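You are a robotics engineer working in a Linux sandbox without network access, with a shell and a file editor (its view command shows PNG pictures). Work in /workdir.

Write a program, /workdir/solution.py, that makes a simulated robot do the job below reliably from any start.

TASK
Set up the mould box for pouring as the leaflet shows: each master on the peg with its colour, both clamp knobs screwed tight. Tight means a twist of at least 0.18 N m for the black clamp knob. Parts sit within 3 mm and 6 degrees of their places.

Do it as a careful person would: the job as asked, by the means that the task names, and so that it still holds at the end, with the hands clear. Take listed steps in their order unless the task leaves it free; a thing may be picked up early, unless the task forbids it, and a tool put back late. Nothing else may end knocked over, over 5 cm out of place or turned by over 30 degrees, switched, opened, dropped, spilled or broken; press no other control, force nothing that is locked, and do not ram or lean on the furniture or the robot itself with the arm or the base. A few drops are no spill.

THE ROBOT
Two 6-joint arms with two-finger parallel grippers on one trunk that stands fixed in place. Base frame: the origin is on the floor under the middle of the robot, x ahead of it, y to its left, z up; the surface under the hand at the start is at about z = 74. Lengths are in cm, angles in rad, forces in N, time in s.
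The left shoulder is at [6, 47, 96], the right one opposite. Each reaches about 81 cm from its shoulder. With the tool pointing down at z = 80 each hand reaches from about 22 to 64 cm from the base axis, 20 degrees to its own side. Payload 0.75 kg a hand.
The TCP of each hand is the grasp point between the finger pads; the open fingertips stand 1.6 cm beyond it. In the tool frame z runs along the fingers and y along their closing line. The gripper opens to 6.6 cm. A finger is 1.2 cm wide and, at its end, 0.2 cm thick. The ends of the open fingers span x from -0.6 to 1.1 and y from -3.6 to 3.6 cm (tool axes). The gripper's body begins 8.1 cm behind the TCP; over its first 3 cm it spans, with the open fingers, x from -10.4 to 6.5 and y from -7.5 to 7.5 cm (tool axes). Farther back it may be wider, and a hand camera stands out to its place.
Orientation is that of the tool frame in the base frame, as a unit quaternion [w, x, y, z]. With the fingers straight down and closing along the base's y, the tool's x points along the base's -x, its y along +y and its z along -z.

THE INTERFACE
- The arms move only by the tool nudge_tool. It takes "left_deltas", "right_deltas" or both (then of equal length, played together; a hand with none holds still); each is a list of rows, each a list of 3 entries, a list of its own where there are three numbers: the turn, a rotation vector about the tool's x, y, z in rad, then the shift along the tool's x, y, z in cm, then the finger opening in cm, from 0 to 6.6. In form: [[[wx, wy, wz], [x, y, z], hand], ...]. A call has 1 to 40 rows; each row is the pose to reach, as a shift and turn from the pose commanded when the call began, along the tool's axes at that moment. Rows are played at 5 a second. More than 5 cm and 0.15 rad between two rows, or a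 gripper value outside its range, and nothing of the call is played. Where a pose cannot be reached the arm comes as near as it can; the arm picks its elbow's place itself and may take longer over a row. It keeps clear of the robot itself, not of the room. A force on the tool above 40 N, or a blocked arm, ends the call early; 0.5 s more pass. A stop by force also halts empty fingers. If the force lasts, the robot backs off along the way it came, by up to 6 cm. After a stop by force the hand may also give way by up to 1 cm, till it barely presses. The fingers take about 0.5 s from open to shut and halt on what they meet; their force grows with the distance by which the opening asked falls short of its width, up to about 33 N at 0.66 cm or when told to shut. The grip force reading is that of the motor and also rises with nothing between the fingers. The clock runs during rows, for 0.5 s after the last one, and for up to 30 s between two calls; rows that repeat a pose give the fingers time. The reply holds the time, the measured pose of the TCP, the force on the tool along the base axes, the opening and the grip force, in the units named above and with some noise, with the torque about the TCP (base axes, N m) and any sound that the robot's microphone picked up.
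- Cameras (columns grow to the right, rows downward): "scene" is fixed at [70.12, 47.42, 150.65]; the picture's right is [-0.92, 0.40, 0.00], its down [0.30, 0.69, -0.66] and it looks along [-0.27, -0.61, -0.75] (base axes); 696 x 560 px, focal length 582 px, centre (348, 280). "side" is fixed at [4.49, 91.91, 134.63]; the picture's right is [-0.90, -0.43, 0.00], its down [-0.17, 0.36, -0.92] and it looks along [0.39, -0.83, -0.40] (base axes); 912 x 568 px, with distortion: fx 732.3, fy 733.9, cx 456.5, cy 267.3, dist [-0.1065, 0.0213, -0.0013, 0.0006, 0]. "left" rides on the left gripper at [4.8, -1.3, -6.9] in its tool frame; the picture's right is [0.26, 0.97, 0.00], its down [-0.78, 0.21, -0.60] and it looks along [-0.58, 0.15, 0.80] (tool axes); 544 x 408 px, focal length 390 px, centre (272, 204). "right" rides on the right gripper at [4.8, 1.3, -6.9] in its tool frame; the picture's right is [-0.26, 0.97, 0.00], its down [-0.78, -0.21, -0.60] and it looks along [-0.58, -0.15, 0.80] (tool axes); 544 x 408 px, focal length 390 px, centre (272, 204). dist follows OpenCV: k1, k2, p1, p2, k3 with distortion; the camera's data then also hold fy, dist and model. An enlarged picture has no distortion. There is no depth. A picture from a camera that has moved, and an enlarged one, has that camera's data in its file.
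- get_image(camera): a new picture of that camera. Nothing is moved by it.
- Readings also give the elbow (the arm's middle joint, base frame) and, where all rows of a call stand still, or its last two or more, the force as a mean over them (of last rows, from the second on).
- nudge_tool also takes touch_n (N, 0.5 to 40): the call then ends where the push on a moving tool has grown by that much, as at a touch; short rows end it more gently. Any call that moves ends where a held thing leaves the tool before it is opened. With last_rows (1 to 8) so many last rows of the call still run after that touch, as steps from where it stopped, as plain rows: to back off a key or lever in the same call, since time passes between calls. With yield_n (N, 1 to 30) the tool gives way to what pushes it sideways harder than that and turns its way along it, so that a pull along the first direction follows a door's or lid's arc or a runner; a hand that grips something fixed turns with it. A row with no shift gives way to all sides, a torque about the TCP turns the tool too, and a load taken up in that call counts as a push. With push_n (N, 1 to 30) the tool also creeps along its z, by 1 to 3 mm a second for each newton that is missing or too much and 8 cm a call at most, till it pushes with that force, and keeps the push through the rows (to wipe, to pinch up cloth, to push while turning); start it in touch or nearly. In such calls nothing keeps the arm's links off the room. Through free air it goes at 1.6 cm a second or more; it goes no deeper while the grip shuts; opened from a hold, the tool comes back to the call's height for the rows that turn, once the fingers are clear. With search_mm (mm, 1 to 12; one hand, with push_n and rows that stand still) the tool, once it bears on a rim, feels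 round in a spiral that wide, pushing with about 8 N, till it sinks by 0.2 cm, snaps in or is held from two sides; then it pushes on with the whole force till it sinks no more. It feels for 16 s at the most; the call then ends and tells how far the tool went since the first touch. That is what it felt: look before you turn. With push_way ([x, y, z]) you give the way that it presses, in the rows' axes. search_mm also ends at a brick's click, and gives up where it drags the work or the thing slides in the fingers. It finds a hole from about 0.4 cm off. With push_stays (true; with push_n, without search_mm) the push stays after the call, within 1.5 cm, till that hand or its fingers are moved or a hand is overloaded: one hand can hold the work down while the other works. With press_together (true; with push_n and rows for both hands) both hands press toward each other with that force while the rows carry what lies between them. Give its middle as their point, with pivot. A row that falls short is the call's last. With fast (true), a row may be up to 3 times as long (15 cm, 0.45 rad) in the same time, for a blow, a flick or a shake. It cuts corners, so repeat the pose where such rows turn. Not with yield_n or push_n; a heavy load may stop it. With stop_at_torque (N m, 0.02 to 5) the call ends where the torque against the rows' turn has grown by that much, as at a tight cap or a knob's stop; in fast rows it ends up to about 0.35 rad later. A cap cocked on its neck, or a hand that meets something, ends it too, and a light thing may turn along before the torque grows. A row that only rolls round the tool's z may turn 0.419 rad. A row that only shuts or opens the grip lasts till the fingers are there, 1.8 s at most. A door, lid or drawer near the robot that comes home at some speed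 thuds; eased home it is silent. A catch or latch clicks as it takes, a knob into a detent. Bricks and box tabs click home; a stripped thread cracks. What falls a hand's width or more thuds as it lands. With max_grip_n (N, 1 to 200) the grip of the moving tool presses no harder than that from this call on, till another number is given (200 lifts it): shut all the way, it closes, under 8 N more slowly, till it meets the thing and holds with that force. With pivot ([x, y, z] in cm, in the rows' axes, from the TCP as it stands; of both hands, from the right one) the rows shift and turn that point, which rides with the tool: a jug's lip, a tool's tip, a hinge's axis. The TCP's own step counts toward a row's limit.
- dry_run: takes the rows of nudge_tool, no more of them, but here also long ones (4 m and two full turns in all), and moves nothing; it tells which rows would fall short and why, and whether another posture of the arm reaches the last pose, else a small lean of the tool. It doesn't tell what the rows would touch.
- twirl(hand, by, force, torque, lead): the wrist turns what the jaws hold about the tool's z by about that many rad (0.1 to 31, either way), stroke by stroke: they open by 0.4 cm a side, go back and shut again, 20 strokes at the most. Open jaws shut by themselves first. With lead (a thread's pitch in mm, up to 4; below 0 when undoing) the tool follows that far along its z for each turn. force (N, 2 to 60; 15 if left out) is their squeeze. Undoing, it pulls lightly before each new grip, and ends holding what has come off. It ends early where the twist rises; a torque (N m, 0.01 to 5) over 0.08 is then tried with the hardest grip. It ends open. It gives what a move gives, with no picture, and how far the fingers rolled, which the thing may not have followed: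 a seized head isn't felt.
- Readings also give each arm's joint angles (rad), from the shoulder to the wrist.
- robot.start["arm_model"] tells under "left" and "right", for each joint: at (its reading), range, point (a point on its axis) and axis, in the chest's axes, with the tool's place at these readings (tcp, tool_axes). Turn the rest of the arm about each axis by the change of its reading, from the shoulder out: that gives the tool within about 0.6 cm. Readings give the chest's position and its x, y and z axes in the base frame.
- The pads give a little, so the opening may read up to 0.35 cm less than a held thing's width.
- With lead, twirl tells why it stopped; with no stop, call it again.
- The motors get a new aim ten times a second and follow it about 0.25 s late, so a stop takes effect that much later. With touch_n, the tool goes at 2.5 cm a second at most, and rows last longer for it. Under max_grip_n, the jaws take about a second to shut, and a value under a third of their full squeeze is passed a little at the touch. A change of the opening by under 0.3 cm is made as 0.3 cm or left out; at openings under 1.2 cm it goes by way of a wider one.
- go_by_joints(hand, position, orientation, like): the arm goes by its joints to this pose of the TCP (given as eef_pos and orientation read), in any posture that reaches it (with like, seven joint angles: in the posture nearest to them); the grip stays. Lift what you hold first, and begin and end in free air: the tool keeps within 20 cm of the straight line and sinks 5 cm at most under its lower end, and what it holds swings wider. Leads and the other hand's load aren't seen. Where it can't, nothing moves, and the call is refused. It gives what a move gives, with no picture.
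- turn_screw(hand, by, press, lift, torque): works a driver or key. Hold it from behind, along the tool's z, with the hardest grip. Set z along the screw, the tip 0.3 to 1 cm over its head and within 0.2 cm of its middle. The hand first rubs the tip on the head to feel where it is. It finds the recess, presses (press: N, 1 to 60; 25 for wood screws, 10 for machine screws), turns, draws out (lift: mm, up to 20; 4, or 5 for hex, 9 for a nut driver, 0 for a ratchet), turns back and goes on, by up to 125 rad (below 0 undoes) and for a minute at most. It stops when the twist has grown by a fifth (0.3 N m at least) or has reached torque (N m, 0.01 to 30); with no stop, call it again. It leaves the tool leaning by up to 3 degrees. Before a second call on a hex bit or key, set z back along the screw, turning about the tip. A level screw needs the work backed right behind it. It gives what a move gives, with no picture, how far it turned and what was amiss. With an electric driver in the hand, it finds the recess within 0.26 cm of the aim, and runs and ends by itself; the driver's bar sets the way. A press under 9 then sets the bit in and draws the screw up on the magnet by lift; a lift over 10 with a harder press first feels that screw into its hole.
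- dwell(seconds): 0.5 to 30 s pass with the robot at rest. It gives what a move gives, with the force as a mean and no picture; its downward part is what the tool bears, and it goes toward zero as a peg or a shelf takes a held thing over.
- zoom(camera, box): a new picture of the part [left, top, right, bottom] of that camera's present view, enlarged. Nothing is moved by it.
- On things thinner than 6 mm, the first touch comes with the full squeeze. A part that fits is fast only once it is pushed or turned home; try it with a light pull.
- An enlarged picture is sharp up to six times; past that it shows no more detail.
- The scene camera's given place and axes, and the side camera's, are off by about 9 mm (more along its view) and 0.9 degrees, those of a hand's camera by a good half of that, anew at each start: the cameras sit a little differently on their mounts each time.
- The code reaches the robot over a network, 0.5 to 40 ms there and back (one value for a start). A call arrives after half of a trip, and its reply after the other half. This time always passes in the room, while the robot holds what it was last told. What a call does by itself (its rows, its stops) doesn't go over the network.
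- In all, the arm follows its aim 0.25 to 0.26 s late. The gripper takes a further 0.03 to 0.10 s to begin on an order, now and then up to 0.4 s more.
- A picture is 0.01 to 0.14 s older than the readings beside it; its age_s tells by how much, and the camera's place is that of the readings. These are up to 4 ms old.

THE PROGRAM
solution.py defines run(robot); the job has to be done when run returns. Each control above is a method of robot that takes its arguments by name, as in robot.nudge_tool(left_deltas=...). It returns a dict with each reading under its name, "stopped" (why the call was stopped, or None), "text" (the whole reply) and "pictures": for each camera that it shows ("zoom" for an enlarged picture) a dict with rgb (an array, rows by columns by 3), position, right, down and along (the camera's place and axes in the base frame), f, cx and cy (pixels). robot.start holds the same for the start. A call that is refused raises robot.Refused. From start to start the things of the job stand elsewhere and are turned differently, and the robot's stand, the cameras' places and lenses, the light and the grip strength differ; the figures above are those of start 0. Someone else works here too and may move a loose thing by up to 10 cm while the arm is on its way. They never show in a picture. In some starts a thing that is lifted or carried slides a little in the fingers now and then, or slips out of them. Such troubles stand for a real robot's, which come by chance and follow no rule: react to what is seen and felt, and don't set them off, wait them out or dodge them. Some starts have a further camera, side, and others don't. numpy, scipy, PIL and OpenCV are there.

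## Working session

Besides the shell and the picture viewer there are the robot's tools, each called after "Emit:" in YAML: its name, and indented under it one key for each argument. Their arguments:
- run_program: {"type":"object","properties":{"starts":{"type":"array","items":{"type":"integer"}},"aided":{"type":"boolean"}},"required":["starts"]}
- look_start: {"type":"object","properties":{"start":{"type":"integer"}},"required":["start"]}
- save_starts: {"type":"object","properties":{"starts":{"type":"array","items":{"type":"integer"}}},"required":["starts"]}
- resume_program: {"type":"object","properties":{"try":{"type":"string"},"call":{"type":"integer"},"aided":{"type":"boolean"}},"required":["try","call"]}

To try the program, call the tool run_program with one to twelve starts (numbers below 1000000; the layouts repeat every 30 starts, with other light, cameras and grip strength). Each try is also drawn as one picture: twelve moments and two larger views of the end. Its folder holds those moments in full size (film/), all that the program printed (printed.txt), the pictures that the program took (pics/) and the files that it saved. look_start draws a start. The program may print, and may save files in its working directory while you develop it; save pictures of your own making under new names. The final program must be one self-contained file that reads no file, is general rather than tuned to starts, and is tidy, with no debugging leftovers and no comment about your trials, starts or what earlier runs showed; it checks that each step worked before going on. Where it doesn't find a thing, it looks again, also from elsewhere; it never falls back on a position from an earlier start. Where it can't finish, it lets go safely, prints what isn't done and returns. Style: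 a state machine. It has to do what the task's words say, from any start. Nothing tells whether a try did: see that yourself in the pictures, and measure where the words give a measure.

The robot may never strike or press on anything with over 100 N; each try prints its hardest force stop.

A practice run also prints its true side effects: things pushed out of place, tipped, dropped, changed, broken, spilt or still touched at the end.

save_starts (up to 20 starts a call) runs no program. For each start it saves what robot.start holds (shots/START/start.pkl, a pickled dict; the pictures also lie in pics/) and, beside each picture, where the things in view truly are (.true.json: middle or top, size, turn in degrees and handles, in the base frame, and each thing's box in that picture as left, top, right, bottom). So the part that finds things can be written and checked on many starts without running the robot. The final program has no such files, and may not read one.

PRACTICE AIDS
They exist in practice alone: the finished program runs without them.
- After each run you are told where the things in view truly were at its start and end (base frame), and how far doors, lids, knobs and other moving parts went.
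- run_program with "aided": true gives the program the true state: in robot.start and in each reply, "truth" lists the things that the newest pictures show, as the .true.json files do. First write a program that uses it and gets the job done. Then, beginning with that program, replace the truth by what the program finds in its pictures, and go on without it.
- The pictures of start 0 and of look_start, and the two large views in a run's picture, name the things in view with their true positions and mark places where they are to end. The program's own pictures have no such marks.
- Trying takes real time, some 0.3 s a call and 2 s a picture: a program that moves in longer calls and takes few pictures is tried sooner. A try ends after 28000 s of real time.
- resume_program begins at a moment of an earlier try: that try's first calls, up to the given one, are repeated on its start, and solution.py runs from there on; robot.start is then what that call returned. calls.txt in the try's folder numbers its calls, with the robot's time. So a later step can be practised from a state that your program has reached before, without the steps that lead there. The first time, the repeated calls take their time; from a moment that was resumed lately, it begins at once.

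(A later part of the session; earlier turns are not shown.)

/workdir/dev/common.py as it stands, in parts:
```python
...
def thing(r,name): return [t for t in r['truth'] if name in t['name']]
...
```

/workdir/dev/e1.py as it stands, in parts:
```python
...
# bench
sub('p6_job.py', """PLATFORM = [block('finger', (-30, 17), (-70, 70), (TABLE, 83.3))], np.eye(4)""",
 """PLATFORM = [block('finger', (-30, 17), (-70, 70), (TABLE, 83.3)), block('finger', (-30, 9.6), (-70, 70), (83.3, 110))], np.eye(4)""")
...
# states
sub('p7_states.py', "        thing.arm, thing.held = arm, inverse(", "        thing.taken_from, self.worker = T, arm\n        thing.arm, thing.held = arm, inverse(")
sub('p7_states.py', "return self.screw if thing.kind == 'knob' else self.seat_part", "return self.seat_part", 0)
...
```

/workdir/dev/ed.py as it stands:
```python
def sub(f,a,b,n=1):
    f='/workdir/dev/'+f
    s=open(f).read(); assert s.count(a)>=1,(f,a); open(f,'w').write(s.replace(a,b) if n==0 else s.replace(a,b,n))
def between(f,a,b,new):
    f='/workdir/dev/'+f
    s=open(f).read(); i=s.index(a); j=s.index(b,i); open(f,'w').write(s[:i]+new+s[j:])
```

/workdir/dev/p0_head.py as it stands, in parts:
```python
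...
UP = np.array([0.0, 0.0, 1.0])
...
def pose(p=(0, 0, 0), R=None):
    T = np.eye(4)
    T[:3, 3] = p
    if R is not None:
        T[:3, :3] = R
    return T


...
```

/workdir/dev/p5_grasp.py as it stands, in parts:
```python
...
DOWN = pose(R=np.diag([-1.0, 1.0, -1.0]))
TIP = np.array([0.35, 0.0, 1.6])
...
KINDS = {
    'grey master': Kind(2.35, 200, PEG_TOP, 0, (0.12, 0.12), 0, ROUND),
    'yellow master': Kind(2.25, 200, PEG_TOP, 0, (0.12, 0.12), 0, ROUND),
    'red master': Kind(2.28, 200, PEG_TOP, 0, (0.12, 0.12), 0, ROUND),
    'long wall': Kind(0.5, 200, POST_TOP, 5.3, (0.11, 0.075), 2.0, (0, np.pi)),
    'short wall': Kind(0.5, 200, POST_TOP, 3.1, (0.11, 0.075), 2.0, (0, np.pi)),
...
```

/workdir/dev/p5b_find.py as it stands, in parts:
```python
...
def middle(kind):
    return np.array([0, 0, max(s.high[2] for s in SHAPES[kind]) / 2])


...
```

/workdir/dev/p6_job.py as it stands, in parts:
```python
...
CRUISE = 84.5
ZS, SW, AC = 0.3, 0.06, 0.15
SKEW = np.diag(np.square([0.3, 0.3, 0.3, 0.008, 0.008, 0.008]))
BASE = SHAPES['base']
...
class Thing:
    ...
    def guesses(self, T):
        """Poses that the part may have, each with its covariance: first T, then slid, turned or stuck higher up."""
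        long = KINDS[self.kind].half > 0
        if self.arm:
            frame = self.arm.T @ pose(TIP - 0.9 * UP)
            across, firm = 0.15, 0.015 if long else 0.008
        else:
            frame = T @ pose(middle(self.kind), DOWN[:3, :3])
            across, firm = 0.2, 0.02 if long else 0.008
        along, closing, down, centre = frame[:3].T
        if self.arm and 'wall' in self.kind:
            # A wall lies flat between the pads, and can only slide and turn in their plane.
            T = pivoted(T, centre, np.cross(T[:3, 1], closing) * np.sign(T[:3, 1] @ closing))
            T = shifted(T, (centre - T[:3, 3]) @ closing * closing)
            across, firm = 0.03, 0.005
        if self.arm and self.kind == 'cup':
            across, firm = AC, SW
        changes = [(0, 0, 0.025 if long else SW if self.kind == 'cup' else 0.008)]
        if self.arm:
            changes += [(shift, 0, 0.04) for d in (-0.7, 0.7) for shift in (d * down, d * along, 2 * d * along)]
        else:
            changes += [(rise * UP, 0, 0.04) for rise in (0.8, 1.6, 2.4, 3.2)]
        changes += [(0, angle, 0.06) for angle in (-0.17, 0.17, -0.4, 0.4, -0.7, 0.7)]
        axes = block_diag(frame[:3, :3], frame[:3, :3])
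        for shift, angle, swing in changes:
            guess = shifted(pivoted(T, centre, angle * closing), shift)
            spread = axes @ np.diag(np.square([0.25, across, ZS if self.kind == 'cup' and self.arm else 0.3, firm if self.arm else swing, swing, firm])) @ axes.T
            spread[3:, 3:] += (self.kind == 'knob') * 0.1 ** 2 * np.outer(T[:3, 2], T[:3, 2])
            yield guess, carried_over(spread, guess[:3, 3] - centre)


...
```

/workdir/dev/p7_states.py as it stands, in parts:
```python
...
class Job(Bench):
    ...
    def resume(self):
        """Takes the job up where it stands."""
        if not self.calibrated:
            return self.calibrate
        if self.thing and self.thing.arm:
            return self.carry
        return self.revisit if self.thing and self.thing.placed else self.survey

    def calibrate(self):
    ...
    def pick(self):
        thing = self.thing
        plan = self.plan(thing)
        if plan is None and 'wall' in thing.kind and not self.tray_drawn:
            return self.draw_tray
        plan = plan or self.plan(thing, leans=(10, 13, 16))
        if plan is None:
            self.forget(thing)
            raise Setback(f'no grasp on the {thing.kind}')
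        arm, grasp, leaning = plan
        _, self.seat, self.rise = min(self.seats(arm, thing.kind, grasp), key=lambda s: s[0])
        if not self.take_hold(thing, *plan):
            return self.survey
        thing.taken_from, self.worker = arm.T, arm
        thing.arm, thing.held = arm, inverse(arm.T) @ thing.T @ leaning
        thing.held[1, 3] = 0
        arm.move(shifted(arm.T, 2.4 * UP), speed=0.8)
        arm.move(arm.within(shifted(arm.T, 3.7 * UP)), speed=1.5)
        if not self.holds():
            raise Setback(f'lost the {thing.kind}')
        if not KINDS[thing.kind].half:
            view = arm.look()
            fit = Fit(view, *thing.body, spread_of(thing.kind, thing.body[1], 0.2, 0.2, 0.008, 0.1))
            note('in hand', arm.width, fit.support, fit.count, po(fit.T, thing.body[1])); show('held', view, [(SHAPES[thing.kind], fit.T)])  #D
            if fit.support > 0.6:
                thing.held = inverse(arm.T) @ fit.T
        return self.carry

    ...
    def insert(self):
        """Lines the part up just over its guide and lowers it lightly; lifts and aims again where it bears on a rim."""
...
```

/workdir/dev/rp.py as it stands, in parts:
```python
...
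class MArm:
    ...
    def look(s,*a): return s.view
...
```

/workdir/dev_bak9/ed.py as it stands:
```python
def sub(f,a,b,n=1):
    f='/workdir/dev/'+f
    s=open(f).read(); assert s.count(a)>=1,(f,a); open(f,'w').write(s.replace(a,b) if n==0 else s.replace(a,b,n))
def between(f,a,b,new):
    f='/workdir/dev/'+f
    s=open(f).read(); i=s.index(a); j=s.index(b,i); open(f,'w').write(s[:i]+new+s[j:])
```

```bash
cd /workdir; python3 - <<'E'
import sys; sys.path.insert(0,'/workdir/dev')
from ed import *
sub('p6_job.py',"ZS, SW, AC = 0.3, 0.06, 0.15\n","")
between('p6_job.py',"        long = KINDS[self.kind].half > 0\n","        along, closing, down, centre","""        long = KINDS[self.kind].half > 0
        if self.arm:
            frame = self.arm.T @ pose(TIP - 0.9 * UP)
            across, firm = 0.15, 0.1 if self.kind == 'cup' else 0.015 if long else 0.008
        else:
            frame = T @ pose(middle(self.kind), DOWN[:3, :3])
            across, firm = 0.2, 0.02 if long else 0.008
""")
sub('p6_job.py',"""        if self.arm and self.kind == 'cup':
            across, firm = AC, SW
""","")
sub('p6_job.py',"changes = [(0, 0, 0.025 if long else SW if self.kind == 'cup' else 0.008)]","changes = [(0, 0, 0.025 if long else firm)]")
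sub('p6_job.py',"ZS if self.kind == 'cup' and self.arm else 0.3, firm if self.arm else swing, swing, firm]","0.3, firm if self.arm else swing, max(swing, firm), firm]")
between('p7_states.py',"        if not KINDS[thing.kind].half:\n            view = arm.look()","        return self.carry\n\n    def draw_tray","")
E
sed -n '/def guesses/,/^class Bench/p' dev/p6_job.py; ./la 036_start70 "SETBACK" 22 25 "trim\|convincing\|[0-9] base \|near base\|watch"; ./la 036_start66 "long wall is not" 125 30 "trim\|convincing\|[0-9] base \|near base\|watch" | head -50
```

```text
    def guesses(self, T):
        """Poses that the part may have, each with its covariance: first T, then slid, turned or stuck higher up."""
        long = KINDS[self.kind].half > 0
        if self.arm:
            frame = self.arm.T @ pose(TIP - 0.9 * UP)
            across, firm = 0.15, 0.1 if self.kind == 'cup' else 0.015 if long else 0.008
        else:
            frame = T @ pose(middle(self.kind), DOWN[:3, :3])
            across, firm = 0.2, 0.02 if long else 0.008
        along, closing, down, centre = frame[:3].T
        if self.arm and 'wall' in self.kind:
            # A wall lies flat between the pads, and can only slide and turn in their plane.
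            T = pivoted(T, centre, np.cross(T[:3, 1], closing) * np.sign(T[:3, 1] @ closing))
            T = shifted(T, (centre - T[:3, 3]) @ closing * closing)
            across, firm = 0.03, 0.005
        changes = [(0, 0, 0.025 if long else firm)]
        if self.arm:
            changes += [(shift, 0, 0.04) for d in (-0.7, 0.7) for shift in (d * down, d * along, 2 * d * along)]
        else:
            changes += [(rise * UP, 0, 0.04) for rise in (0.8, 1.6, 2.4, 3.2)]
        changes += [(0, angle, 0.06) for angle in (-0.17, 0.17, -0.4, 0.4, -0.7, 0.7)]
        axes = block_diag(frame[:3, :3], frame[:3, :3])
        for shift, angle, swing in changes:
            guess = shifted(pivoted(T, centre, angle * closing), shift)
            spread = axes @ np.diag(np.square([0.25, across, 0.3, firm if self.arm else swing, max(swing, firm), firm])) @ axes.T
            spread[3:, 3:] += (self.kind == 'knob') * 0.1 ** 2 * np.outer(T[:3, 2], T[:3, 2])
            yield guess, carried_over(spread, guess[:3, 3] - centre)


class Bench:
 336.8 again [0.04 0.01 3.91 0.28 -0.59 0.26] [-0.3, -1.5, 2.0]
 337.7 PECK long wall 0 [0. 0.] [-0.21 0.01 5.21 0.31 0.5 0.27] -> [0.03 0.02 3.56 0.28 -0.84 0.16] [-0.6, -0.3, 1.8]
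 337.7 measure long wall [0.64 1.] [-0.02 0.01 -0.03 -0.12 0.03 -0.05] [0.01 0.01 -0.01]
 337.7 slid? [0.64 1.] [-0.06 0.07 0.04 -0.01 0.09 -0.04]
 337.7 SEEN [0.03 0.04 3.49 0.49 -0.66 0.27] depth [1.01 0.89] true [0. -0.02 3.4 -0. -0. -180.]
 337.7 == seat_part call 274 cpu 66 v96
 341.8 home [-0.05 0.05 0.16 -0.16 0.03 0.26] [-0.1, 2.2, 3.1]
 342.7 measure long wall [0.98 0.24] [0.05 -0.07 0. -0.33 -0.2 0.13] [-0.02 0.01 0.02]
 342.7 slid? [0.99 0.46] [0.08 -0.11 -0.03 -0.38 -0.19 0.13]
 342.7 slid? [0.98 0.4] [-0.25 0.47 -0.06 -0.64 -0.36 0.1]
 347.0 released 2.78
 348.3 == check call 280 cpu 69 v99
 348.3 measure long wall [0.99 0.33] [0.44 0.08 0. 2.32 -4.43 0.49] [0.01 -0. -0.01]
 348.3 slid? [0.99 0.33] [0.51 0.32 0.21 6.34 -4.84 0.6]
 348.3 CHECK long wall False [0. 0. 0. 0. 0. 0.] [-0. 0.] true [-0.08 0.03 0. -0. -0. -180.]
 348.3 SETBACK the long wall is not to be seen in its place
 348.3 == recover call 283 cpu 71 v102
 361.1 == bring_base call 287 cpu 71 v102
 361.1 == resume call 287 cpu 71 v102
 361.1 == revisit call 287 cpu 71 v102
 366.9 by way of 10
 372.9 == check call 290 cpu 72 v102
 372.9 measure long wall [0.96 0.95] [-0.01 -0.06 0.03 0. 0.35 -0.15] [0. 0. -0.01]
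 372.9 CHECK long wall True [-0.05 0.03 0.02 0.35 -0.18 -0.19] [0. 0.03] true [-0.08 0.03 0. -0. -0. -180.]
 372.9 == tick_off call 293 cpu 72 v105
 372.9 == next_step call 293 cpu 72 v105
 372.9 == pick call 293 cpu 72 v105
 372.9 plan short wall left tip [0. 0. 3.7] way [0. 0. -1.] lean 0.0 55.472
 258.4 see close yellow master 0.923 65 [-0.05 -0.03 -0.12 -0.23 -0.21 -0.]
 261.4 at grasp [0.1 -0.06 0.01 0.02 -0.11 0.13] width 2.14
 263.9 in hand 2.14 0.821 56 [0.01 -0.12 -0.47 -0.17 0.11 0.01]
 263.9 == carry call 142 cpu 85 v51
 263.9 seat [3.42 0. 0. 0. 0. -75.] 0.0
 270.6 == insert call 146 cpu 86 v52
 272.4 measure yellow master [0.76 1.] [-0.03 -0.02 0.25 0.04 0.04 0.] [0.02 -0.01 -0.03]
 272.4 SEEN [-0.06 -0.23 3.24 -1. 0.15 0.04] depth [-2.32 -2.32] true [-0.05 -0.23 3.1 0. 0. -90.]
 281.3 again [-0. 0.04 0.46 -0.09 0.25 0.37] [2.5, -2.1, 2.3]
 282.3 PECK yellow master 0 [0. 0.] [-0.07 -0.12 1.18 -0.58 0.53 0.4] -> [0.01 0.03 0.06 0.03 0.25 0.48] [-0.5, 0.6, 4.6]
 282.3 measure yellow master [0.79] [0.04 -0.07 0.03 0. -0. -0.] [-0. 0. 0.]
 282.3 SEEN [-0.01 -0.01 0.13 -0.08 0.14 0.32] depth [0.79 0.79] true [0.02 0.04 0. 0. 0. -89.]
 282.3 == seat_part call 164 cpu 88 v58
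 283.9 home [-0.01 -0.01 0.13 0.05 0.04 0.31] [-1.8, 2.4, 2.8]
 284.9 measure yellow master [0.76 1.] [0.05 -0.03 -0.08 0. -0.01 -0.] [0.01 -0.01 -0.02]
 286.5 released 4.54
 287.9 == check call 170 cpu 89 v61
 287.9 measure yellow master [1. 0.9] [-0.02 0. 0.14 -0.01 0.02 0.] [-0.01 0. 0.02]
 287.9 CHECK yellow master True [-0.01 0.03 0.16 0.01 0.02 0.02] [0.16 0.16] true [0.02 0.04 0. 0. 0. -90.]
 287.9 == tick_off call 173 cpu 89 v64
 287.9 == next_step call 173 cpu 89 v64
 287.9 == pick call 173 cpu 89 v64
 287.9 plan red master left tip [0. 0. 0.6] way [0. 0. -1.] lean 0.0 51.239
 292.4 see red master 0.889 36 [0.07 -0.03 -0.11 0.06 0.01 -0.]
 294.5 see close red master 0.877 65 [-0.02 -0.03 -0.01 -0.02 0.13 -0.]
 297.5 at grasp [-0.08 -0.01 -0.14 -0.24 0.06 -0.18] width 2.18
 300.0 in hand 2.18 0.773 66 [0. -0.01 0.1 -0.15 0.08 0.]
 300.0 == carry call 185 cpu 90 v67
 300.0 seat [0. 0. 0. -0. -0. -165.] 0.0
 305.1 == insert call 189 cpu 91 v68
 306.9 measure red master [0.92 0.91] [0.02 -0.04 -0.06 0.02 0.03 0.] [0.03 -0.03 -0.09]
 306.9 SEEN [0.1 -0.03 2.52 0.39 0.16 -0.5] depth [-1.6 -1.6] true [0.14 -0.03 2.3 -0. -0. -90.]
 311.4 again [-0.09 0.02 0.42 0.36 0.06 0.02] [1.0, -0.3, 3.2]
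 312.4 PECK red master 0 [0. 0.] [0.14 -0.07 1.37 0.01 -0.51 0.03] -> [-0.1 0.03 0.15 0.35 0.06 0.01] [-1.5, 1.0, 4.8]
 312.4 measure red master [0.97 1.] [0.01 -0.01 -0.02 -0.01 0.01 0.] [0. -0.01 -0.02]
 312.4 SEEN [-0.08 0.01 0.13 0.31 0.02 -0.09] depth [0.79 0.79] true [0. 0. 0. -0. -0. -90.]
 312.4 == seat_part call 201 cpu 92 v74
 313.9 home [0.01 -0.05 0.13 -0.15 0.03 0.07] [-1.8, 3.3, 9.0]
 314.9 measure red master [0.97 0.95] [0.02 -0.01 -0. -0.02 0.02 0.] [0. -0.01 -0.01]
 316.6 released 4.58
 318.0 == check call 207 cpu 93 v77
 318.0 measure red master [0.96 0.83] [-0.01 -0.01 0.19 -0.01 0.01 0.] [-0.01 0.01 0.04]
 318.0 CHECK red master True [-0.02 -0.01 0.22 -0.02 0.01 -0.] [0.22 0.22] true [0. 0. 0. -0. -0. -90.]
 318.0 == tick_off call 210 cpu 94 v80
 318.0 == next_step call 210 cpu 94 v80
 318.0 == pick call 210 cpu 94 v80
 318.0 == draw_tray call 210 cpu 94 v80
 318.0 plan short wall left tip [0. 0. 3.] way [0. 0. -1.] lean 0.0 56.999
 322.4 see short wall 0.857 77 [0.06 0. -0.07 0.04 0.13 -0.5]
 328.1 see close short wall 0.857 126 [0.03 -0.17 -0.1 -0.04 0.33 -0.16]
```

```bash
cd /workdir && ./dev/mk.sh && python3 dev/lint.py; wc -l solution.py dev/p*.py dev/d_debug.py; cat dev/mk.sh
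```

```text
undefined {} {'get_image': 1968, '__dict__': 1950}
unused ['run'] ['LAGS']
  1993 solution.py
   100 dev/p0_head.py
    81 dev/p1_solid.py
    16 dev/p2_fingers.py
    79 dev/p2_shapes.py
   293 dev/p3_vision.py
   346 dev/p4_arm.py
    36 dev/p4_chain.py
    81 dev/p5_grasp.py
    69 dev/p5b_find.py
   423 dev/p6_job.py
   459 dev/p7_states.py
    13 dev/plot.py
    62 dev/d_debug.py
  4051 total
#!/bin/bash
# mk.sh [RUN CALL [STATE]] ; EXTRA=file
cd /workdir/dev; cat p0_head.py p1_solid.py p2_shapes.py p3_vision.py p4_arm.py p5_grasp.py p5b_find.py p6_job.py p7_states.py d_debug.py $EXTRA > ../solution.py
if [ -n "$1" ]; then echo "RESUME = '$(ls /workdir/runs/$1*/s$(printf %04d $2).pkl)', ${3:-None}" >> ../solution.py; fi
python3 -m py_compile ../solution.py
```

Emit:
run_program:
  starts: [71,72,73,74,75,76]
  aided: true

```text
start 71: the program ran to its end; ended at 1019 s after 761 calls; force stops 0; side effects: none; picture: runs/037_start71/film.png
truly, at the start (base frame, cm): mould box base middle [56.6, 1.5, 78.4], turned 20.0 degrees; grey nozzle master middle [48.0, 20.8, 76.1], turned -90.0 degrees; red nose master middle [48.0, 33.2, 76.2], turned -90.0 degrees; yellow tank master middle [48.0, 27.0, 76.2], turned -90.0 degrees; long mould wall middle [66.0, 30.5, 77.0], turned -90.0 degrees; short mould wall middle [55.5, 32.5, 77.0], turned -90.0 degrees; long mould wall middle [61.0, 30.5, 77.0], turned -90.0 degrees; short mould wall middle [55.5, 22.5, 77.0], turned -90.0 degrees; green clamp cross middle [61.6, -24.6, 75.7], turned -84.0 degrees; orange pouring cup middle [48.0, -19.9, 76.3], turned -84.0 degrees; black clamp knob middle [48.7, -26.7, 75.2], turned -84.0 degrees; black clamp knob middle [49.3,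 -32.9, 75.2], turned -84.0 degrees; cream mould tray middle [56.0, 27.0, 74.7], turned -90.0 degrees; grey mould tray middle [54.6, -25.3, 74.8], turned -84.0 degrees; blue t-shirt middle [53.7, 55.8, 78.6], its own corners (two of the hem, then the upper outer ends) [[54.3, 58.5, 78.6], [44.5, 54.6, 74.1], [52.2, 58.3, 74.1], [60.3, 44.2, 74.1]], the middle of its top edge [52.7, 52.7, 74.7], 12% lying open
truly, at the end (base frame, cm): mould box base middle [29.0, -9.3, 78.4], turned 44.0 degrees; grey nozzle master middle [26.5, -11.7, 77.1], turned -105.0 degrees; red nose master middle [29.0, -9.3, 77.2], turned 175.0 degrees; yellow tank master middle [31.4, -6.9, 77.2], turned -104.0 degrees; long mould wall middle [31.6, -12.0, 78.0], turned -136.0 degrees; short mould wall middle [33.2, -5.1, 78.0], turned -46.0 degrees; long mould wall middle [26.3, -6.6, 78.0], turned -136.0 degrees; short mould wall middle [24.6, -13.4, 78.0], turned -46.0 degrees; green clamp cross middle [28.9, -9.4, 81.0], turned -136.0 degrees; orange pouring cup middle [29.0, -9.5, 82.1], turned -55.0 degrees; black clamp knob middle [35.0, -3.4, 82.2], turned -26.0 degrees; black clamp knob middle [22.9, -15.2, 82.2], turned -49.0 degrees; yellow duster middle [49.3, -52.6, 75.6], its own corners [[53.8, -49.3, 74.1], [60.3, -58.0, 74.1], [39.9, -48.6, 74.5], [38.1, -45.3, 75.1]], 24% lying open; cream mould tray middle [55.2, 27.0, 74.7], turned -90.0 degrees; grey mould tray middle [54.6, -25.3, 74.8], turned -84.0 degrees; blue t-shirt middle [53.7, 55.8, 78.6], its own corners (two of the hem, then the upper outer ends) [[54.3, 58.5, 78.6], [44.5, 54.6, 74.1], [52.2, 58.3, 74.1], [60.3, 44.2, 74.1]], the middle of its top edge [52.7, 52.7, 74.7], 12% lying open
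Setback: stopped in row 17 (left hand): the held thing left the tool; the commanded pose is now the measured one
The mould box is set up.

start 72: the program ran to its end; ended at 1033 s after 764 calls; force stops 0; side effects: none; picture: runs/037_start72/film.png
truly, at the start (base frame, cm): mould box base middle [54.7, -3.2, 78.4], turned 136.0 degrees; grey nozzle master middle [48.0, 15.8, 76.1], turned -90.0 degrees; red nose master middle [48.0, 28.2, 76.2], turned -90.0 degrees; yellow tank master middle [48.0, 22.0, 76.2], turned -90.0 degrees; long mould wall middle [66.0, 25.5, 77.0], turned -90.0 degrees; short mould wall middle [55.5, 27.5, 77.0], turned -90.0 degrees; long mould wall middle [61.0, 25.5, 77.0], turned -90.0 degrees; short mould wall middle [55.5, 17.5, 77.0], turned -90.0 degrees; green clamp cross middle [61.4, -30.4, 75.7], turned -87.0 degrees; orange pouring cup middle [48.1, -25.1, 76.3], turned -87.0 degrees; black clamp knob middle [48.5, -31.9, 75.2], turned -87.0 degrees; black clamp knob middle [48.8, -38.0, 75.2], turned -87.0 degrees; grey mould tray middle [54.4, -30.7, 74.8], turned -87.0 degrees; cream mould tray middle [56.0, 22.0, 74.7], turned -90.0 degrees
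truly, at the end (base frame, cm): mould box base middle [31.5, -2.7, 78.4], turned 121.0 degrees; grey nozzle master middle [33.3, -5.6, 77.1], turned -14.0 degrees; red nose master middle [31.5, -2.7, 77.2], turned -134.0 degrees; yellow tank master middle [29.8, 0.2, 77.2], turned -104.0 degrees; long mould wall middle [34.8, -0.8, 78.0], turned 121.0 degrees; short mould wall middle [28.4, 2.4, 78.0], turned -149.0 degrees; long mould wall middle [28.3, -4.6, 78.0], turned 121.0 degrees; short mould wall middle [34.6, -7.8, 78.0], turned 31.0 degrees; green clamp cross middle [31.5, -2.8, 81.0], turned -59.0 degrees; orange pouring cup middle [31.6, -2.8, 82.1], turned -56.0 degrees; black clamp knob middle [27.2, 4.5, 82.2], turned 36.0 degrees; black clamp knob middle [35.8, -9.9, 82.2], turned -137.0 degrees; blue t-shirt middle [53.7, 50.8, 78.6], its own corners (two of the hem, then the upper outer ends) [[54.3, 53.5, 78.6], [44.5, 49.6, 74.1], [52.2, 53.3, 74.1], [60.3, 39.2, 74.1]], the middle of its top edge [52.7, 47.7, 74.7], 12% lying open; grey mould tray middle [55.1, -30.9, 74.8], turned -87.0 degrees; cream mould tray middle [54.9, 22.1, 74.7], turned -89.0 degrees; yellow duster middle [49.3, -57.6, 75.6], its own corners [[53.8, -54.3, 74.1], [60.3, -63.0, 74.1], [39.9, -53.6, 74.5], [38.1, -50.3, 75.1]], 24% lying open
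Setback: stopped in row 11 (right hand): the held thing left the tool; the commanded pose is now the measured one
Setback: stopped in row 1 (right hand): the held thing left the tool; the commanded pose is now the measured one
The mould box is set up.

start 73: the program ran to its end; ended at 691 s after 320 calls; force stops 1, the hardest at 40 N; side effects: none; picture: runs/037_start73/film.png
truly, at the start (base frame, cm): mould box base middle [48.8, -4.1, 78.4], turned 160.0 degrees; grey nozzle master middle [48.0, 15.8, 76.1], turned -90.0 degrees; red nose master middle [48.0, 28.2, 76.2], turned -90.0 degrees; yellow tank master middle [48.0, 22.0, 76.2], turned -90.0 degrees; long mould wall middle [66.0, 25.5, 77.0], turned -90.0 degrees; short mould wall middle [55.5, 27.5, 77.0], turned -90.0 degrees; long mould wall middle [61.0, 25.5, 77.0], turned -90.0 degrees; short mould wall middle [55.5, 17.5, 77.0], turned -90.0 degrees; green clamp cross middle [62.8, -27.1, 75.7], turned -91.0 degrees; orange pouring cup middle [49.9, -20.9, 76.3], turned -91.0 degrees; black clamp knob middle [49.7, -27.7, 75.2], turned -91.0 degrees; black clamp knob middle [49.6, -33.9, 75.2], turned -91.0 degrees; grey mould tray middle [55.8, -27.0, 74.8], turned -91.0 degrees; cream mould tray middle [56.0, 22.0, 74.7], turned -90.0 degrees
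truly, at the end (base frame, cm): mould box base middle [31.1, 2.2, 78.4], turned 144.0 degrees; grey nozzle master middle [36.9, -4.4, 76.4], turned -132.0 degrees; red nose master middle [48.0, 28.2, 76.2], turned -90.0 degrees; yellow tank master middle [48.0, 22.0, 76.2], turned -90.0 degrees; long mould wall middle [66.0, 25.5, 77.0], turned -90.0 degrees; short mould wall middle [55.5, 27.5, 77.0], turned -90.0 degrees; long mould wall middle [61.0, 25.5, 77.0], turned -90.0 degrees; short mould wall middle [55.5, 17.5, 77.0], turned -90.0 degrees; green clamp cross middle [62.6, -27.3, 75.7], turned -89.0 degrees; orange pouring cup middle [49.4, -21.7, 76.3], turned -88.0 degrees; black clamp knob middle [49.6, -28.1, 75.2], turned -89.0 degrees; black clamp knob middle [49.7, -34.3, 75.2], turned -89.0 degrees; blue t-shirt middle [53.7, 50.8, 78.6], its own corners (two of the hem, then the upper outer ends) [[54.3, 53.5, 78.6], [44.5, 49.6, 74.1], [52.2, 53.3, 74.1], [60.3, 39.2, 74.1]], the middle of its top edge [52.7, 47.7, 74.7], 12% lying open; grey mould tray middle [55.5, -27.6, 74.8], turned -88.0 degrees; yellow duster middle [49.3, -57.6, 75.6], its own corners [[53.8, -54.3, 74.1], [60.3, -63.0, 74.1], [39.9, -53.6, 74.5], [38.1, -50.3, 75.1]], 24% lying open; cream mould tray middle [56.0, 22.0, 74.7], turned -90.0 degrees
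Setback: stopped in row 4 (right hand): the force on the tool passed its limit at 40 N (the readings are from after the stop); the commanded pose is now the measured one
Setback: stopped in row 5 (left hand): the held thing left the tool; the commanded pose is now the measured one
Setback: the grey master is not to be seen in its place
Setback: the grey master is not to be seen in its place
Setback: the grey master is not to be seen in its place
Setback: the grey master is not to be seen
Setback: the grey master is not to be seen
Setback: no grasp on the grey master
Setback: the grey master is not to be seen
Setback: the grey master is not to be seen
Setback: the grey master is not to be seen
Not done: grey master, yellow master, red master, long wall, long wall, short wall, short wall, cross, knob, knob, cup

start 74: the program ran to its end; ended at 1002 s after 807 calls; force stops 0; side effects: none; picture: runs/037_start74/film.png
truly, at the start (base frame, cm): mould box base middle [51.9, -7.8, 78.4], turned -164.0 degrees; grey nozzle master middle [48.0, 15.8, 76.1], turned -90.0 degrees; red nose master middle [48.0, 28.2, 76.2], turned -90.0 degrees; yellow tank master middle [48.0, 22.0, 76.2], turned -90.0 degrees; long mould wall middle [66.0, 25.5, 77.0], turned -90.0 degrees; short mould wall middle [55.5, 27.5, 77.0], turned -90.0 degrees; long mould wall middle [61.0, 25.5, 77.0], turned -90.0 degrees; short mould wall middle [55.5, 17.5, 77.0], turned -90.0 degrees; green clamp cross middle [61.5, -31.8, 75.7], turned -87.0 degrees; orange pouring cup middle [48.3, -26.4, 76.3], turned -87.0 degrees; black clamp knob middle [48.6, -33.2, 75.2], turned -87.0 degrees; black clamp knob middle [48.9, -39.4, 75.2], turned -87.0 degrees; cream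 mould tray middle [56.0, 22.0, 74.7], turned -90.0 degrees; blue t-shirt middle [53.7, 50.8, 78.6], its own corners (two of the hem, then the upper outer ends) [[54.3, 53.5, 78.6], [44.5, 49.6, 74.1], [52.2, 53.3, 74.1], [60.3, 39.2, 74.1]], the middle of its top edge [52.7, 47.7, 74.7], 12% lying open; grey mould tray middle [54.6, -32.2, 74.8], turned -87.0 degrees
truly, at the end (base frame, cm): mould box base middle [29.6, -4.6, 78.4], turned -162.0 degrees; grey nozzle master middle [32.9, -3.5, 77.1], turned -131.0 degrees; red nose master middle [29.6, -4.6, 77.2], turned -87.0 degrees; yellow tank master middle [26.4, -5.6, 77.2], turned -132.0 degrees; long mould wall middle [28.5, -1.0, 78.0], turned -162.0 degrees; short mould wall middle [23.9, -6.4, 78.0], turned -72.0 degrees; long mould wall middle [30.8, -8.2, 78.0], turned -162.0 degrees; short mould wall middle [35.4, -2.7, 78.0], turned -72.0 degrees; green clamp cross middle [29.6, -4.7, 81.0], turned 18.0 degrees; orange pouring cup middle [29.7, -4.7, 82.1], turned -53.0 degrees; black clamp knob middle [21.6, -7.2, 82.2], turned 124.0 degrees; black clamp knob middle [37.6, -2.0, 82.2], turned -88.0 degrees; blue t-shirt middle [53.7, 50.8, 78.6], its own corners (two of the hem, then the upper outer ends) [[54.3, 53.5, 78.6], [44.5, 49.6, 74.1], [52.2, 53.3, 74.1], [60.3, 39.2, 74.1]], the middle of its top edge [52.7, 47.7, 74.7], 12% lying open; grey mould tray middle [54.6, -32.7, 74.8], turned -86.0 degrees; cream mould tray middle [55.4, 22.1, 74.7], turned -90.0 degrees; yellow duster middle [49.3, -57.6, 75.6], its own corners [[53.8, -54.3, 74.1], [60.3, -63.0, 74.1], [39.9, -53.6, 74.5], [38.1, -50.3, 75.1]], 24% lying open
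The mould box is set up.

start 75: the program ran to its end; ended at 1049 s after 788 calls; force stops 0; side effects: none; picture: runs/037_start75/film.png
truly, at the start (base frame, cm): mould box base middle [56.5, -3.9, 78.4], turned 123.0 degrees; grey nozzle master middle [48.0, 15.8, 76.1], turned -90.0 degrees; red nose master middle [48.0, 28.2, 76.2], turned -90.0 degrees; yellow tank master middle [48.0, 22.0, 76.2], turned -90.0 degrees; long mould wall middle [66.0, 25.5, 77.0], turned -90.0 degrees; short mould wall middle [55.5, 27.5, 77.0], turned -90.0 degrees; long mould wall middle [61.0, 25.5, 77.0], turned -90.0 degrees; short mould wall middle [55.5, 17.5, 77.0], turned -90.0 degrees; green clamp cross middle [61.5, -29.4, 75.7], turned -84.0 degrees; orange pouring cup middle [48.0, -24.7, 76.3], turned -84.0 degrees; black clamp knob middle [48.6, -31.5, 75.2], turned -84.0 degrees; black clamp knob middle [49.3, -37.7, 75.2], turned -84.0 degrees; grey mould tray middle [54.5, -30.1, 74.8], turned -84.0 degrees; cream mould tray middle [56.0, 22.0, 74.7], turned -90.0 degrees; blue t-shirt middle [53.7, 50.8, 78.6], its own corners (two of the hem, then the upper outer ends) [[54.3, 53.5, 78.6], [44.5, 49.6, 74.1], [52.2, 53.3, 74.1], [60.3, 39.2, 74.1]], the middle of its top edge [52.7, 47.7, 74.7], 12% lying open
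truly, at the end (base frame, cm): mould box base middle [27.9, -1.8, 78.4], turned 119.0 degrees; grey nozzle master middle [29.6, -4.8, 77.1], turned -25.0 degrees; red nose master middle [28.0, -1.8, 77.2], turned -120.0 degrees; yellow tank master middle [26.3, 1.2, 77.2], turned -122.0 degrees; long mould wall middle [31.2, 0.1, 78.0], turned -61.0 degrees; short mould wall middle [30.9, -7.0, 78.0], turned -151.0 degrees; long mould wall middle [24.6, -3.7, 78.0], turned 119.0 degrees; short mould wall middle [25.0, 3.5, 78.0], turned -151.0 degrees; green clamp cross middle [27.9, -1.9, 81.0], turned -61.0 degrees; orange pouring cup middle [28.0, -1.8, 82.1], turned -42.0 degrees; black clamp knob middle [23.8, 5.5, 82.2], turned -71.0 degrees; black clamp knob middle [32.0, -9.1, 82.2], turned -46.0 degrees; grey mould tray middle [54.4, -30.8, 74.8], turned -83.0 degrees; blue t-shirt middle [53.7, 50.8, 78.6], its own corners (two of the hem, then the upper outer ends) [[54.3, 53.5, 78.6], [44.5, 49.6, 74.1], [52.2, 53.3, 74.1], [60.3, 39.2, 74.1]], the middle of its top edge [52.7, 47.7, 74.7], 12% lying open; cream mould tray middle [51.9, 22.5, 74.7], turned -92.0 degrees; yellow duster middle [49.3, -57.6, 75.6], its own corners [[53.8, -54.3, 74.1], [60.3, -63.0, 74.1], [39.9, -53.6, 74.5], [38.1, -50.3, 75.1]], 24% lying open
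Setback: stopped in row 17 (right hand): the held thing left the tool; the commanded pose is now the measured one
The mould box is set up.

start 76: the program ran to its end; ended at 1079 s after 868 calls; force stops 0; side effects: none; picture: runs/037_start76/film.png
truly, at the start (base frame, cm): mould box base middle [52.5, -8.2, 78.4], turned -41.0 degrees; grey nozzle master middle [48.0, 10.8, 76.1], turned -90.0 degrees; red nose master middle [48.0, 23.2, 76.2], turned -90.0 degrees; yellow tank master middle [48.0, 17.0, 76.2], turned -90.0 degrees; long mould wall middle [66.0, 20.5, 77.0], turned -90.0 degrees; short mould wall middle [55.5, 22.5, 77.0], turned -90.0 degrees; long mould wall middle [61.0, 20.5, 77.0], turned -90.0 degrees; short mould wall middle [55.5, 12.5, 77.0], turned -90.0 degrees; green clamp cross middle [61.0, -37.3, 75.7], turned -90.0 degrees; orange pouring cup middle [48.0, -31.4, 76.3], turned -90.0 degrees; black clamp knob middle [48.0, -38.2, 75.2], turned -90.0 degrees; black clamp knob middle [48.1, -44.4, 75.2], turned -90.0 degrees; cream mould tray middle [56.0, 17.0, 74.7], turned -90.0 degrees; grey mould tray middle [54.0, -37.4, 74.8], turned -90.0 degrees; blue t-shirt middle [53.7, 45.8, 78.6], its own corners (two of the hem, then the upper outer ends) [[54.2, 48.5, 78.6], [44.5, 44.6, 74.1], [52.1, 48.4, 74.1], [60.2, 34.3, 74.1]], the middle of its top edge [52.7, 42.7, 74.7], 12% lying open
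truly, at the end (base frame, cm): mould box base middle [29.7, -1.5, 78.4], turned -52.0 degrees; grey nozzle master middle [27.7, 1.3, 77.1], turned 138.0 degrees; red nose master middle [29.7, -1.4, 77.2], turned -127.0 degrees; yellow tank master middle [31.8, -4.1, 77.2], turned -28.0 degrees; long mould wall middle [26.7, -3.7, 78.0], turned -52.0 degrees; short mould wall middle [33.4, -6.2, 78.0], turned 38.0 degrees; long mould wall middle [32.7, 0.9, 78.0], turned 128.0 degrees; short mould wall middle [26.0, 3.3, 78.0], turned -143.0 degrees; green clamp cross middle [29.8, -1.5, 81.0], turned -52.0 degrees; orange pouring cup middle [29.7, -1.5, 82.1], turned -51.0 degrees; black clamp knob middle [34.9, -8.1, 82.2], turned 139.0 degrees; black clamp knob middle [24.6, 5.2, 82.2], turned -166.0 degrees; blue t-shirt middle [53.7, 45.8, 78.6], its own corners (two of the hem, then the upper outer ends) [[54.2, 48.5, 78.6], [44.5, 44.6, 74.1], [52.1, 48.4, 74.1], [60.2, 34.3, 74.1]], the middle of its top edge [52.7, 42.7, 74.7], 12% lying open; grey mould tray middle [53.9, -37.3, 74.8], turned -90.0 degrees; cream mould tray middle [54.8, 17.1, 74.7], turned -89.0 degrees; yellow duster middle [49.3, -62.6, 75.6], its own corners [[53.8, -59.2, 74.1], [60.3, -67.9, 74.1], [39.9, -58.6, 74.5], [38.1, -55.3, 75.1]], 24% lying open
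Setback: stopped in row 18 (right hand): the held thing left the tool; the commanded pose is now the measured one
Setback: the yellow master does not go in
The mould box is set up.
```

```bash
cd /workdir/dev && cat p0_head.py p1_solid.py p2_shapes.py
```

```text
"""Sets up the mould box: masters, long walls, short walls, clamp cross, knobs, pouring cup.

Lengths are in cm, angles in rad, forces in N. Poses are 4 x 4 matrices in the robot's base frame.
"""
import collections
import contextlib
import copy
import functools
import itertools

import cv2
import numpy as np
from scipy.linalg import block_diag
from scipy.spatial import ConvexHull
from scipy.spatial.transform import Rotation

DEG = np.pi / 180
UP = np.array([0.0, 0.0, 1.0])


# ---------------------------------------------------------------- poses

def turn(vector):
    return cv2.Rodrigues(np.asarray(vector, float))[0]


def rotvec(R):
    return Rotation.from_matrix(R).as_rotvec()


def pose(p=(0, 0, 0), R=None):
    T = np.eye(4)
    T[:3, 3] = p
    if R is not None:
        T[:3, :3] = R
    return T


def flat(x, y, z, yaw=0.0):
    return pose((x, y, z), turn(yaw * UP))


def inverse(T):
    return pose(-T[:3, :3].T @ T[:3, 3], T[:3, :3].T)


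def apply(T, X):
    return np.asarray(X, float) @ T[:3, :3].T + T[:3, 3]


def shifted(T, d):
    return pose(T[:3, 3] + d, T[:3, :3])


def offset(A, B):
    """Shift and turn, in base axes, that take pose B to pose A."""
    return np.r_[A[:3, 3] - B[:3, 3], rotvec(A[:3, :3] @ B[:3, :3].T)]


def moved(T, d):
    return pose(T[:3, 3] + d[:3], turn(d[3:]) @ T[:3, :3])


def carried_over(spread, lever):
    """The covariance of a small motion, taken about a point that far from the one it was given for."""
    L = np.eye(6)
    L[:3, 3:] = np.cross(np.eye(3), lever).T
    return L @ spread @ L.T


def yaw_of(T):
    return np.arctan2(T[1, 0], T[0, 0])


def level(T, z):
    return flat(T[0, 3], T[1, 3], z, yaw_of(T))


def pivoted(T, point, vector):
    """The pose, turned by a rotation vector about a point."""
    return pose(point, turn(vector)) @ shifted(T, -np.asarray(point))


def upright(T, point):
    """The pose, set upright about a point of its own if it leans only a little."""
    return pivoted(T, apply(T, point), np.cross(T[:3, 2], UP)) if T[2, 2] > np.cos(10 * DEG) else T


def wrap(angle, period=2 * np.pi):
    return (angle + period / 2) % period - period / 2


def norm(v):
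    return float(np.linalg.norm(v))


def unit(v):
    return np.asarray(v, float) / (np.linalg.norm(v, axis=-1, keepdims=True) + 1e-12)


# ---------------------------------------------------------------- shapes

# Each material is told from its surroundings by one of two mixes of log R, G, B that rise by about 1 on it.
# Where two materials meet, the one listed first gives the contrast.
CONTRAST = {
    'red': [(1.2, -1.2, 0.0)],
    'blue': [(-1.6, 0.0, 1.6), (-0.8, -0.3, 0.3)],
    'green': [(-1.6, 3.2, -1.6)],
    'orange': [(1.1, -0.3, -0.8)],
    'yellow': [(0.0, 1.3, -1.3)],
    'black': [(-0.5, -0.5, -0.5)],
    'finger': [(-0.4, -0.4, -0.4)],
    'grey': [(-1.4, -0.6, 0.2), (-5.5, 0.0, 5.5)],
    'plate': [(-3.2, 0.0, 3.2)],
    'steel': [(0.0, 0.0, 0.0)],
}
MATERIALS = list(CONTRAST)
MIX = np.array([(mixes[0], mixes[-1]) for mixes in CONTRAST.values()], np.float32).transpose(0, 2, 1)
NOTHING = len(MATERIALS)


class Solid:
    """A convex piece of one material. Its outline counts with the given weight."""

    def __init__(self, material, points, weight=1.0):
        self.material = MATERIALS.index(material)
        self.weight = weight
        self.points = np.asarray(points, float)
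        hull = ConvexHull(self.points)
        faces = hull.equations
        i, j = np.nonzero(np.arange(len(faces))[:, None] < hull.neighbors)
        k = hull.neighbors[i, j]
        sharp = (faces[i, :3] * faces[k, :3]).sum(1) < 1 - 1e-8
        i, j, k = i[sharp], j[sharp], k[sharp]
        self.ends = self.points[hull.simplices[i, (j + 1) % 3]], self.points[hull.simplices[i, (j + 2) % 3]]
        self.sides = faces[i], faces[k]
        self.planes = np.unique(faces.round(5), axis=0)
        self.low, self.high = self.points.min(0), self.points.max(0)

    def moved(self, T, weight):
        return Solid(MATERIALS[self.material], apply(T, self.points), self.weight * weight)

    def height(self, points):
        """How far all these points lie outside one and the same face."""
        return (points @ self.planes[:, :3].T + self.planes[:, 3]).min(0).max()

    def distance(self, origin, rays):
        """How far along each ray the solid begins; infinite where the ray misses it."""
        height = self.planes[:, :3] @ origin + self.planes[:, 3]
        slope = rays @ self.planes[:, :3].T
        t = -height / np.where(np.abs(slope) < 1e-12, 1e-12, slope)
        enter = np.where(slope < 0, t, 0).max(1)
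        leave = np.where(slope >= 0, t, np.inf).min(1)
        return np.where(enter < leave, enter, np.inf)


def clearance(bodies, others):
    """A lower bound of the distance between two lists of (solids, pose); below zero where they may overlap."""
    least = 3.0
    for solids, A in bodies:
        for obstacles, B in others:
            T = inverse(B) @ A
            for a in solids:
                points = apply(T, a.points)
                low, high = points.min(0), points.max(0)
                for b in obstacles:
                    gap = max((low - b.high).max(), (b.low - high).max())
                    if gap < least:
                        least = min(least, max(gap, b.height(points), a.height(apply(inverse(T), b.points))))
    return least


def block(material, xs, ys, zs, weight=1.0):
    return Solid(material, [(x, y, z) for x in xs for y in ys for z in zs], weight)


def lathe(material, profile, x=0.0, y=0.0, weight=1.0, facets=32):
    angles = np.arange(facets) * 2 * np.pi / facets
    return Solid(material, [(x + r * np.cos(a), y + r * np.sin(a), z) for r, z in profile for a in angles], weight)


def turned(material, profile, **options):
    """A body of revolution that need not be convex, as a stack of frustums."""
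    return [lathe(material, pair, **options) for pair in zip(profile, profile[1:])]


@functools.lru_cache(maxsize=None)
def finger_solids(opening):
    """Both fingers in the tool frame."""
    tip = np.array([(-0.065, 0, 1.6), (0.925, 0, 1.6), (-0.065, 0.177, 1.6), (0.925, 0.177, 1.6)])
    foot = np.array([(-2.3, 0.62, -4.5), (2.62, 0.62, -4.5), (-2.01, 2.5, -4.5), (2.1, 2.904, -4.5)])
    waist = 0.85 * tip + 0.15 * foot
    root = [(x, y, z) for x, z in ((-1.8, -3.3), (2.1, -3.3), (-2.7, -6.5), (3.1, -4.6), (3.1, -6.5)) for y in (0.85, 2.9)]
    return [Solid('finger', [(x, side * (y + opening / 2), z) for x, y, z in points], weight)
            for side in (-1, 1) for points, weight in (([*tip, *waist], 1.0), ([*waist, *foot], 1.0), (root, 0.0))]


HAND_BODY = [block('finger', (-3.2, 6.0), (-7.5, 7.5), (-15, -8.1)), block('finger', (-10.6, -3.2), (-2.6, 2.6), (-15, -8.1)),
             block('finger', (3.8, 6.5), (-2.4, 2.4), (-9, -6.2)), lathe('finger', [(4.5, -24), (4.5, -15)], facets=8)]
ROLLING_HAND = [lathe('finger', [(11, -18), (11, -8.1)], facets=12)]


def nominal_mount(side):
    """The hand camera's pose in the tool frame, as built."""
    s = 1 if side == 'left' else -1
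    axes = np.array([[0.2563 * s, -0.7757, -0.5767], [0.9666, 0.2057 * s, 0.1529 * s], [0, -0.5966, 0.8025]])
    return pose((4.8, -1.29 * s, -6.95), Rotation.from_matrix(axes).as_matrix())


# The base's frame: origin in the middle of the plate's top, x from the grey peg to the yellow one.
TABLE, TRAY, PLATE = 74.0, 74.4, 75.4
PEG_X, PEG_TOP, POST_TOP, WALL_TOP = 3.42, 0.92, 4.44, 5.2
ROD_X, ROD_TOP, CROSS_TOP = 8.45, 7.4, 6.0
LONG_SLOT, SHORT_SLOT = 3.83, 6.045


def base_solids():
    solids = [block('plate', (-10.32, 10.32), (-6.6, 6.6), (-0.02, 0), 0.3),
              lathe('red', [(1.44, 0), (1.44, 0.05)]), lathe('yellow', [(1.44, 0), (1.44, 0.05)], PEG_X),
              lathe('grey', [(1.44, 0), (1.44, 0.05)], -PEG_X, weight=0)]
    post = [((4.975, 5.726), (2.762, 3.504)), ((4.975, 6.82), (4.156, 4.604)),
            ((6.364, 6.82), (2.762, 4.604)), ((5.567, 6.82), (3.35, 4.604))]
    for sx in (-1, 1):
        for sy in (-1, 1):
            solids += [block('black', np.multiply(xs, sx), np.multiply(ys, sy), (0, POST_TOP)) for xs, ys in post]
        solids += [lathe('steel', [(0.5, 0), (0.5, WALL_TOP)], sx * ROD_X, weight=0, facets=12),
                   lathe('steel', [(0.3, WALL_TOP), (0.3, ROD_TOP)], sx * ROD_X, weight=0, facets=12)]
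    return solids + [lathe('steel', [(0.4, 0), (0.4, PEG_TOP)], x, weight=0, facets=12) for x in (-PEG_X, 0, PEG_X)]


def knob_solids():
    """A brass hub under a grip that is round below and has six lobes on top."""
    rings = [(0.6, 1.366, 1.415), (1.525, 1.278, 1.46), (1.6, 1.214, 1.396)]
    lobe = [(-0.4, 0.06), (-0.22, 0.61), (-0.08, 1), (0.08, 1), (0.22, 0.61), (0.4, 0.06)]
    solids = [lathe('black', [(valley, z) for z, valley, _ in rings])]
    for k in range(3):
        points = [(valley + share * (tip - valley), a + n * np.pi / 3, z)
                  for z, valley, tip in rings for n in (k, k + 3) for a, share in lobe]
        solids.append(Solid('black', [(r * np.cos(a), r * np.sin(a), z) for r, a, z in points]))
    return solids + [lathe('steel', [(0.68, 0), (0.68, 0.6)], weight=0, facets=12)]


# A part's frame: origin in the middle of its underside, z up, x along its length.
SHAPES = {
    'base': base_solids(),
    'grey master': turned('grey', [(1.16, 0), (1.186, 0.7), (1.113, 1.4), (0.894, 2.0), (0.623, 2.5), (0.443, 2.775),
                                   (0.596, 2.975), (0.596, 3.5)]),
    'red master': [lathe('red', [(1.145, 0), (1.137, 0.9), (1.079, 1.5), (0.928, 2.1), (0.75, 2.6), (0.537, 3.0),
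                                 (0.348, 3.3), (0.08, 3.58)])],
    'yellow master': [lathe('yellow', [(0.91, 0), (0.91, 0.55)]),
                      lathe('yellow', [(0.91, 0.5), (1.121, 0.751), (1.121, 2.59), (0.988, 3.0), (0.72, 3.3), (0.3, 3.5)])],
    'long wall': [block('blue', (-5.45, 5.45), (-0.25, 0.25), (0, WALL_TOP))],
    'short wall': [block('blue', (-3.24, 3.24), (-0.25, 0.25), (0, WALL_TOP))],
    'cross': [block('green', (-9.72, 9.72), (-1.4, 1.4), (0, 0.78)), block('green', (-1.09, 1.09), (-4.41, 4.41), (0, 0.78))],
    'knob': knob_solids(),
    'cup': [lathe('orange', [(0.75, 0), (0.75, 1.17)]), lathe('orange', [(1.34, 1.17), (1.34, 1.49)]),
            lathe('orange', [(1.34, 1.49), (2.097, 2.645), (2.097, 3.6)])],
}
```

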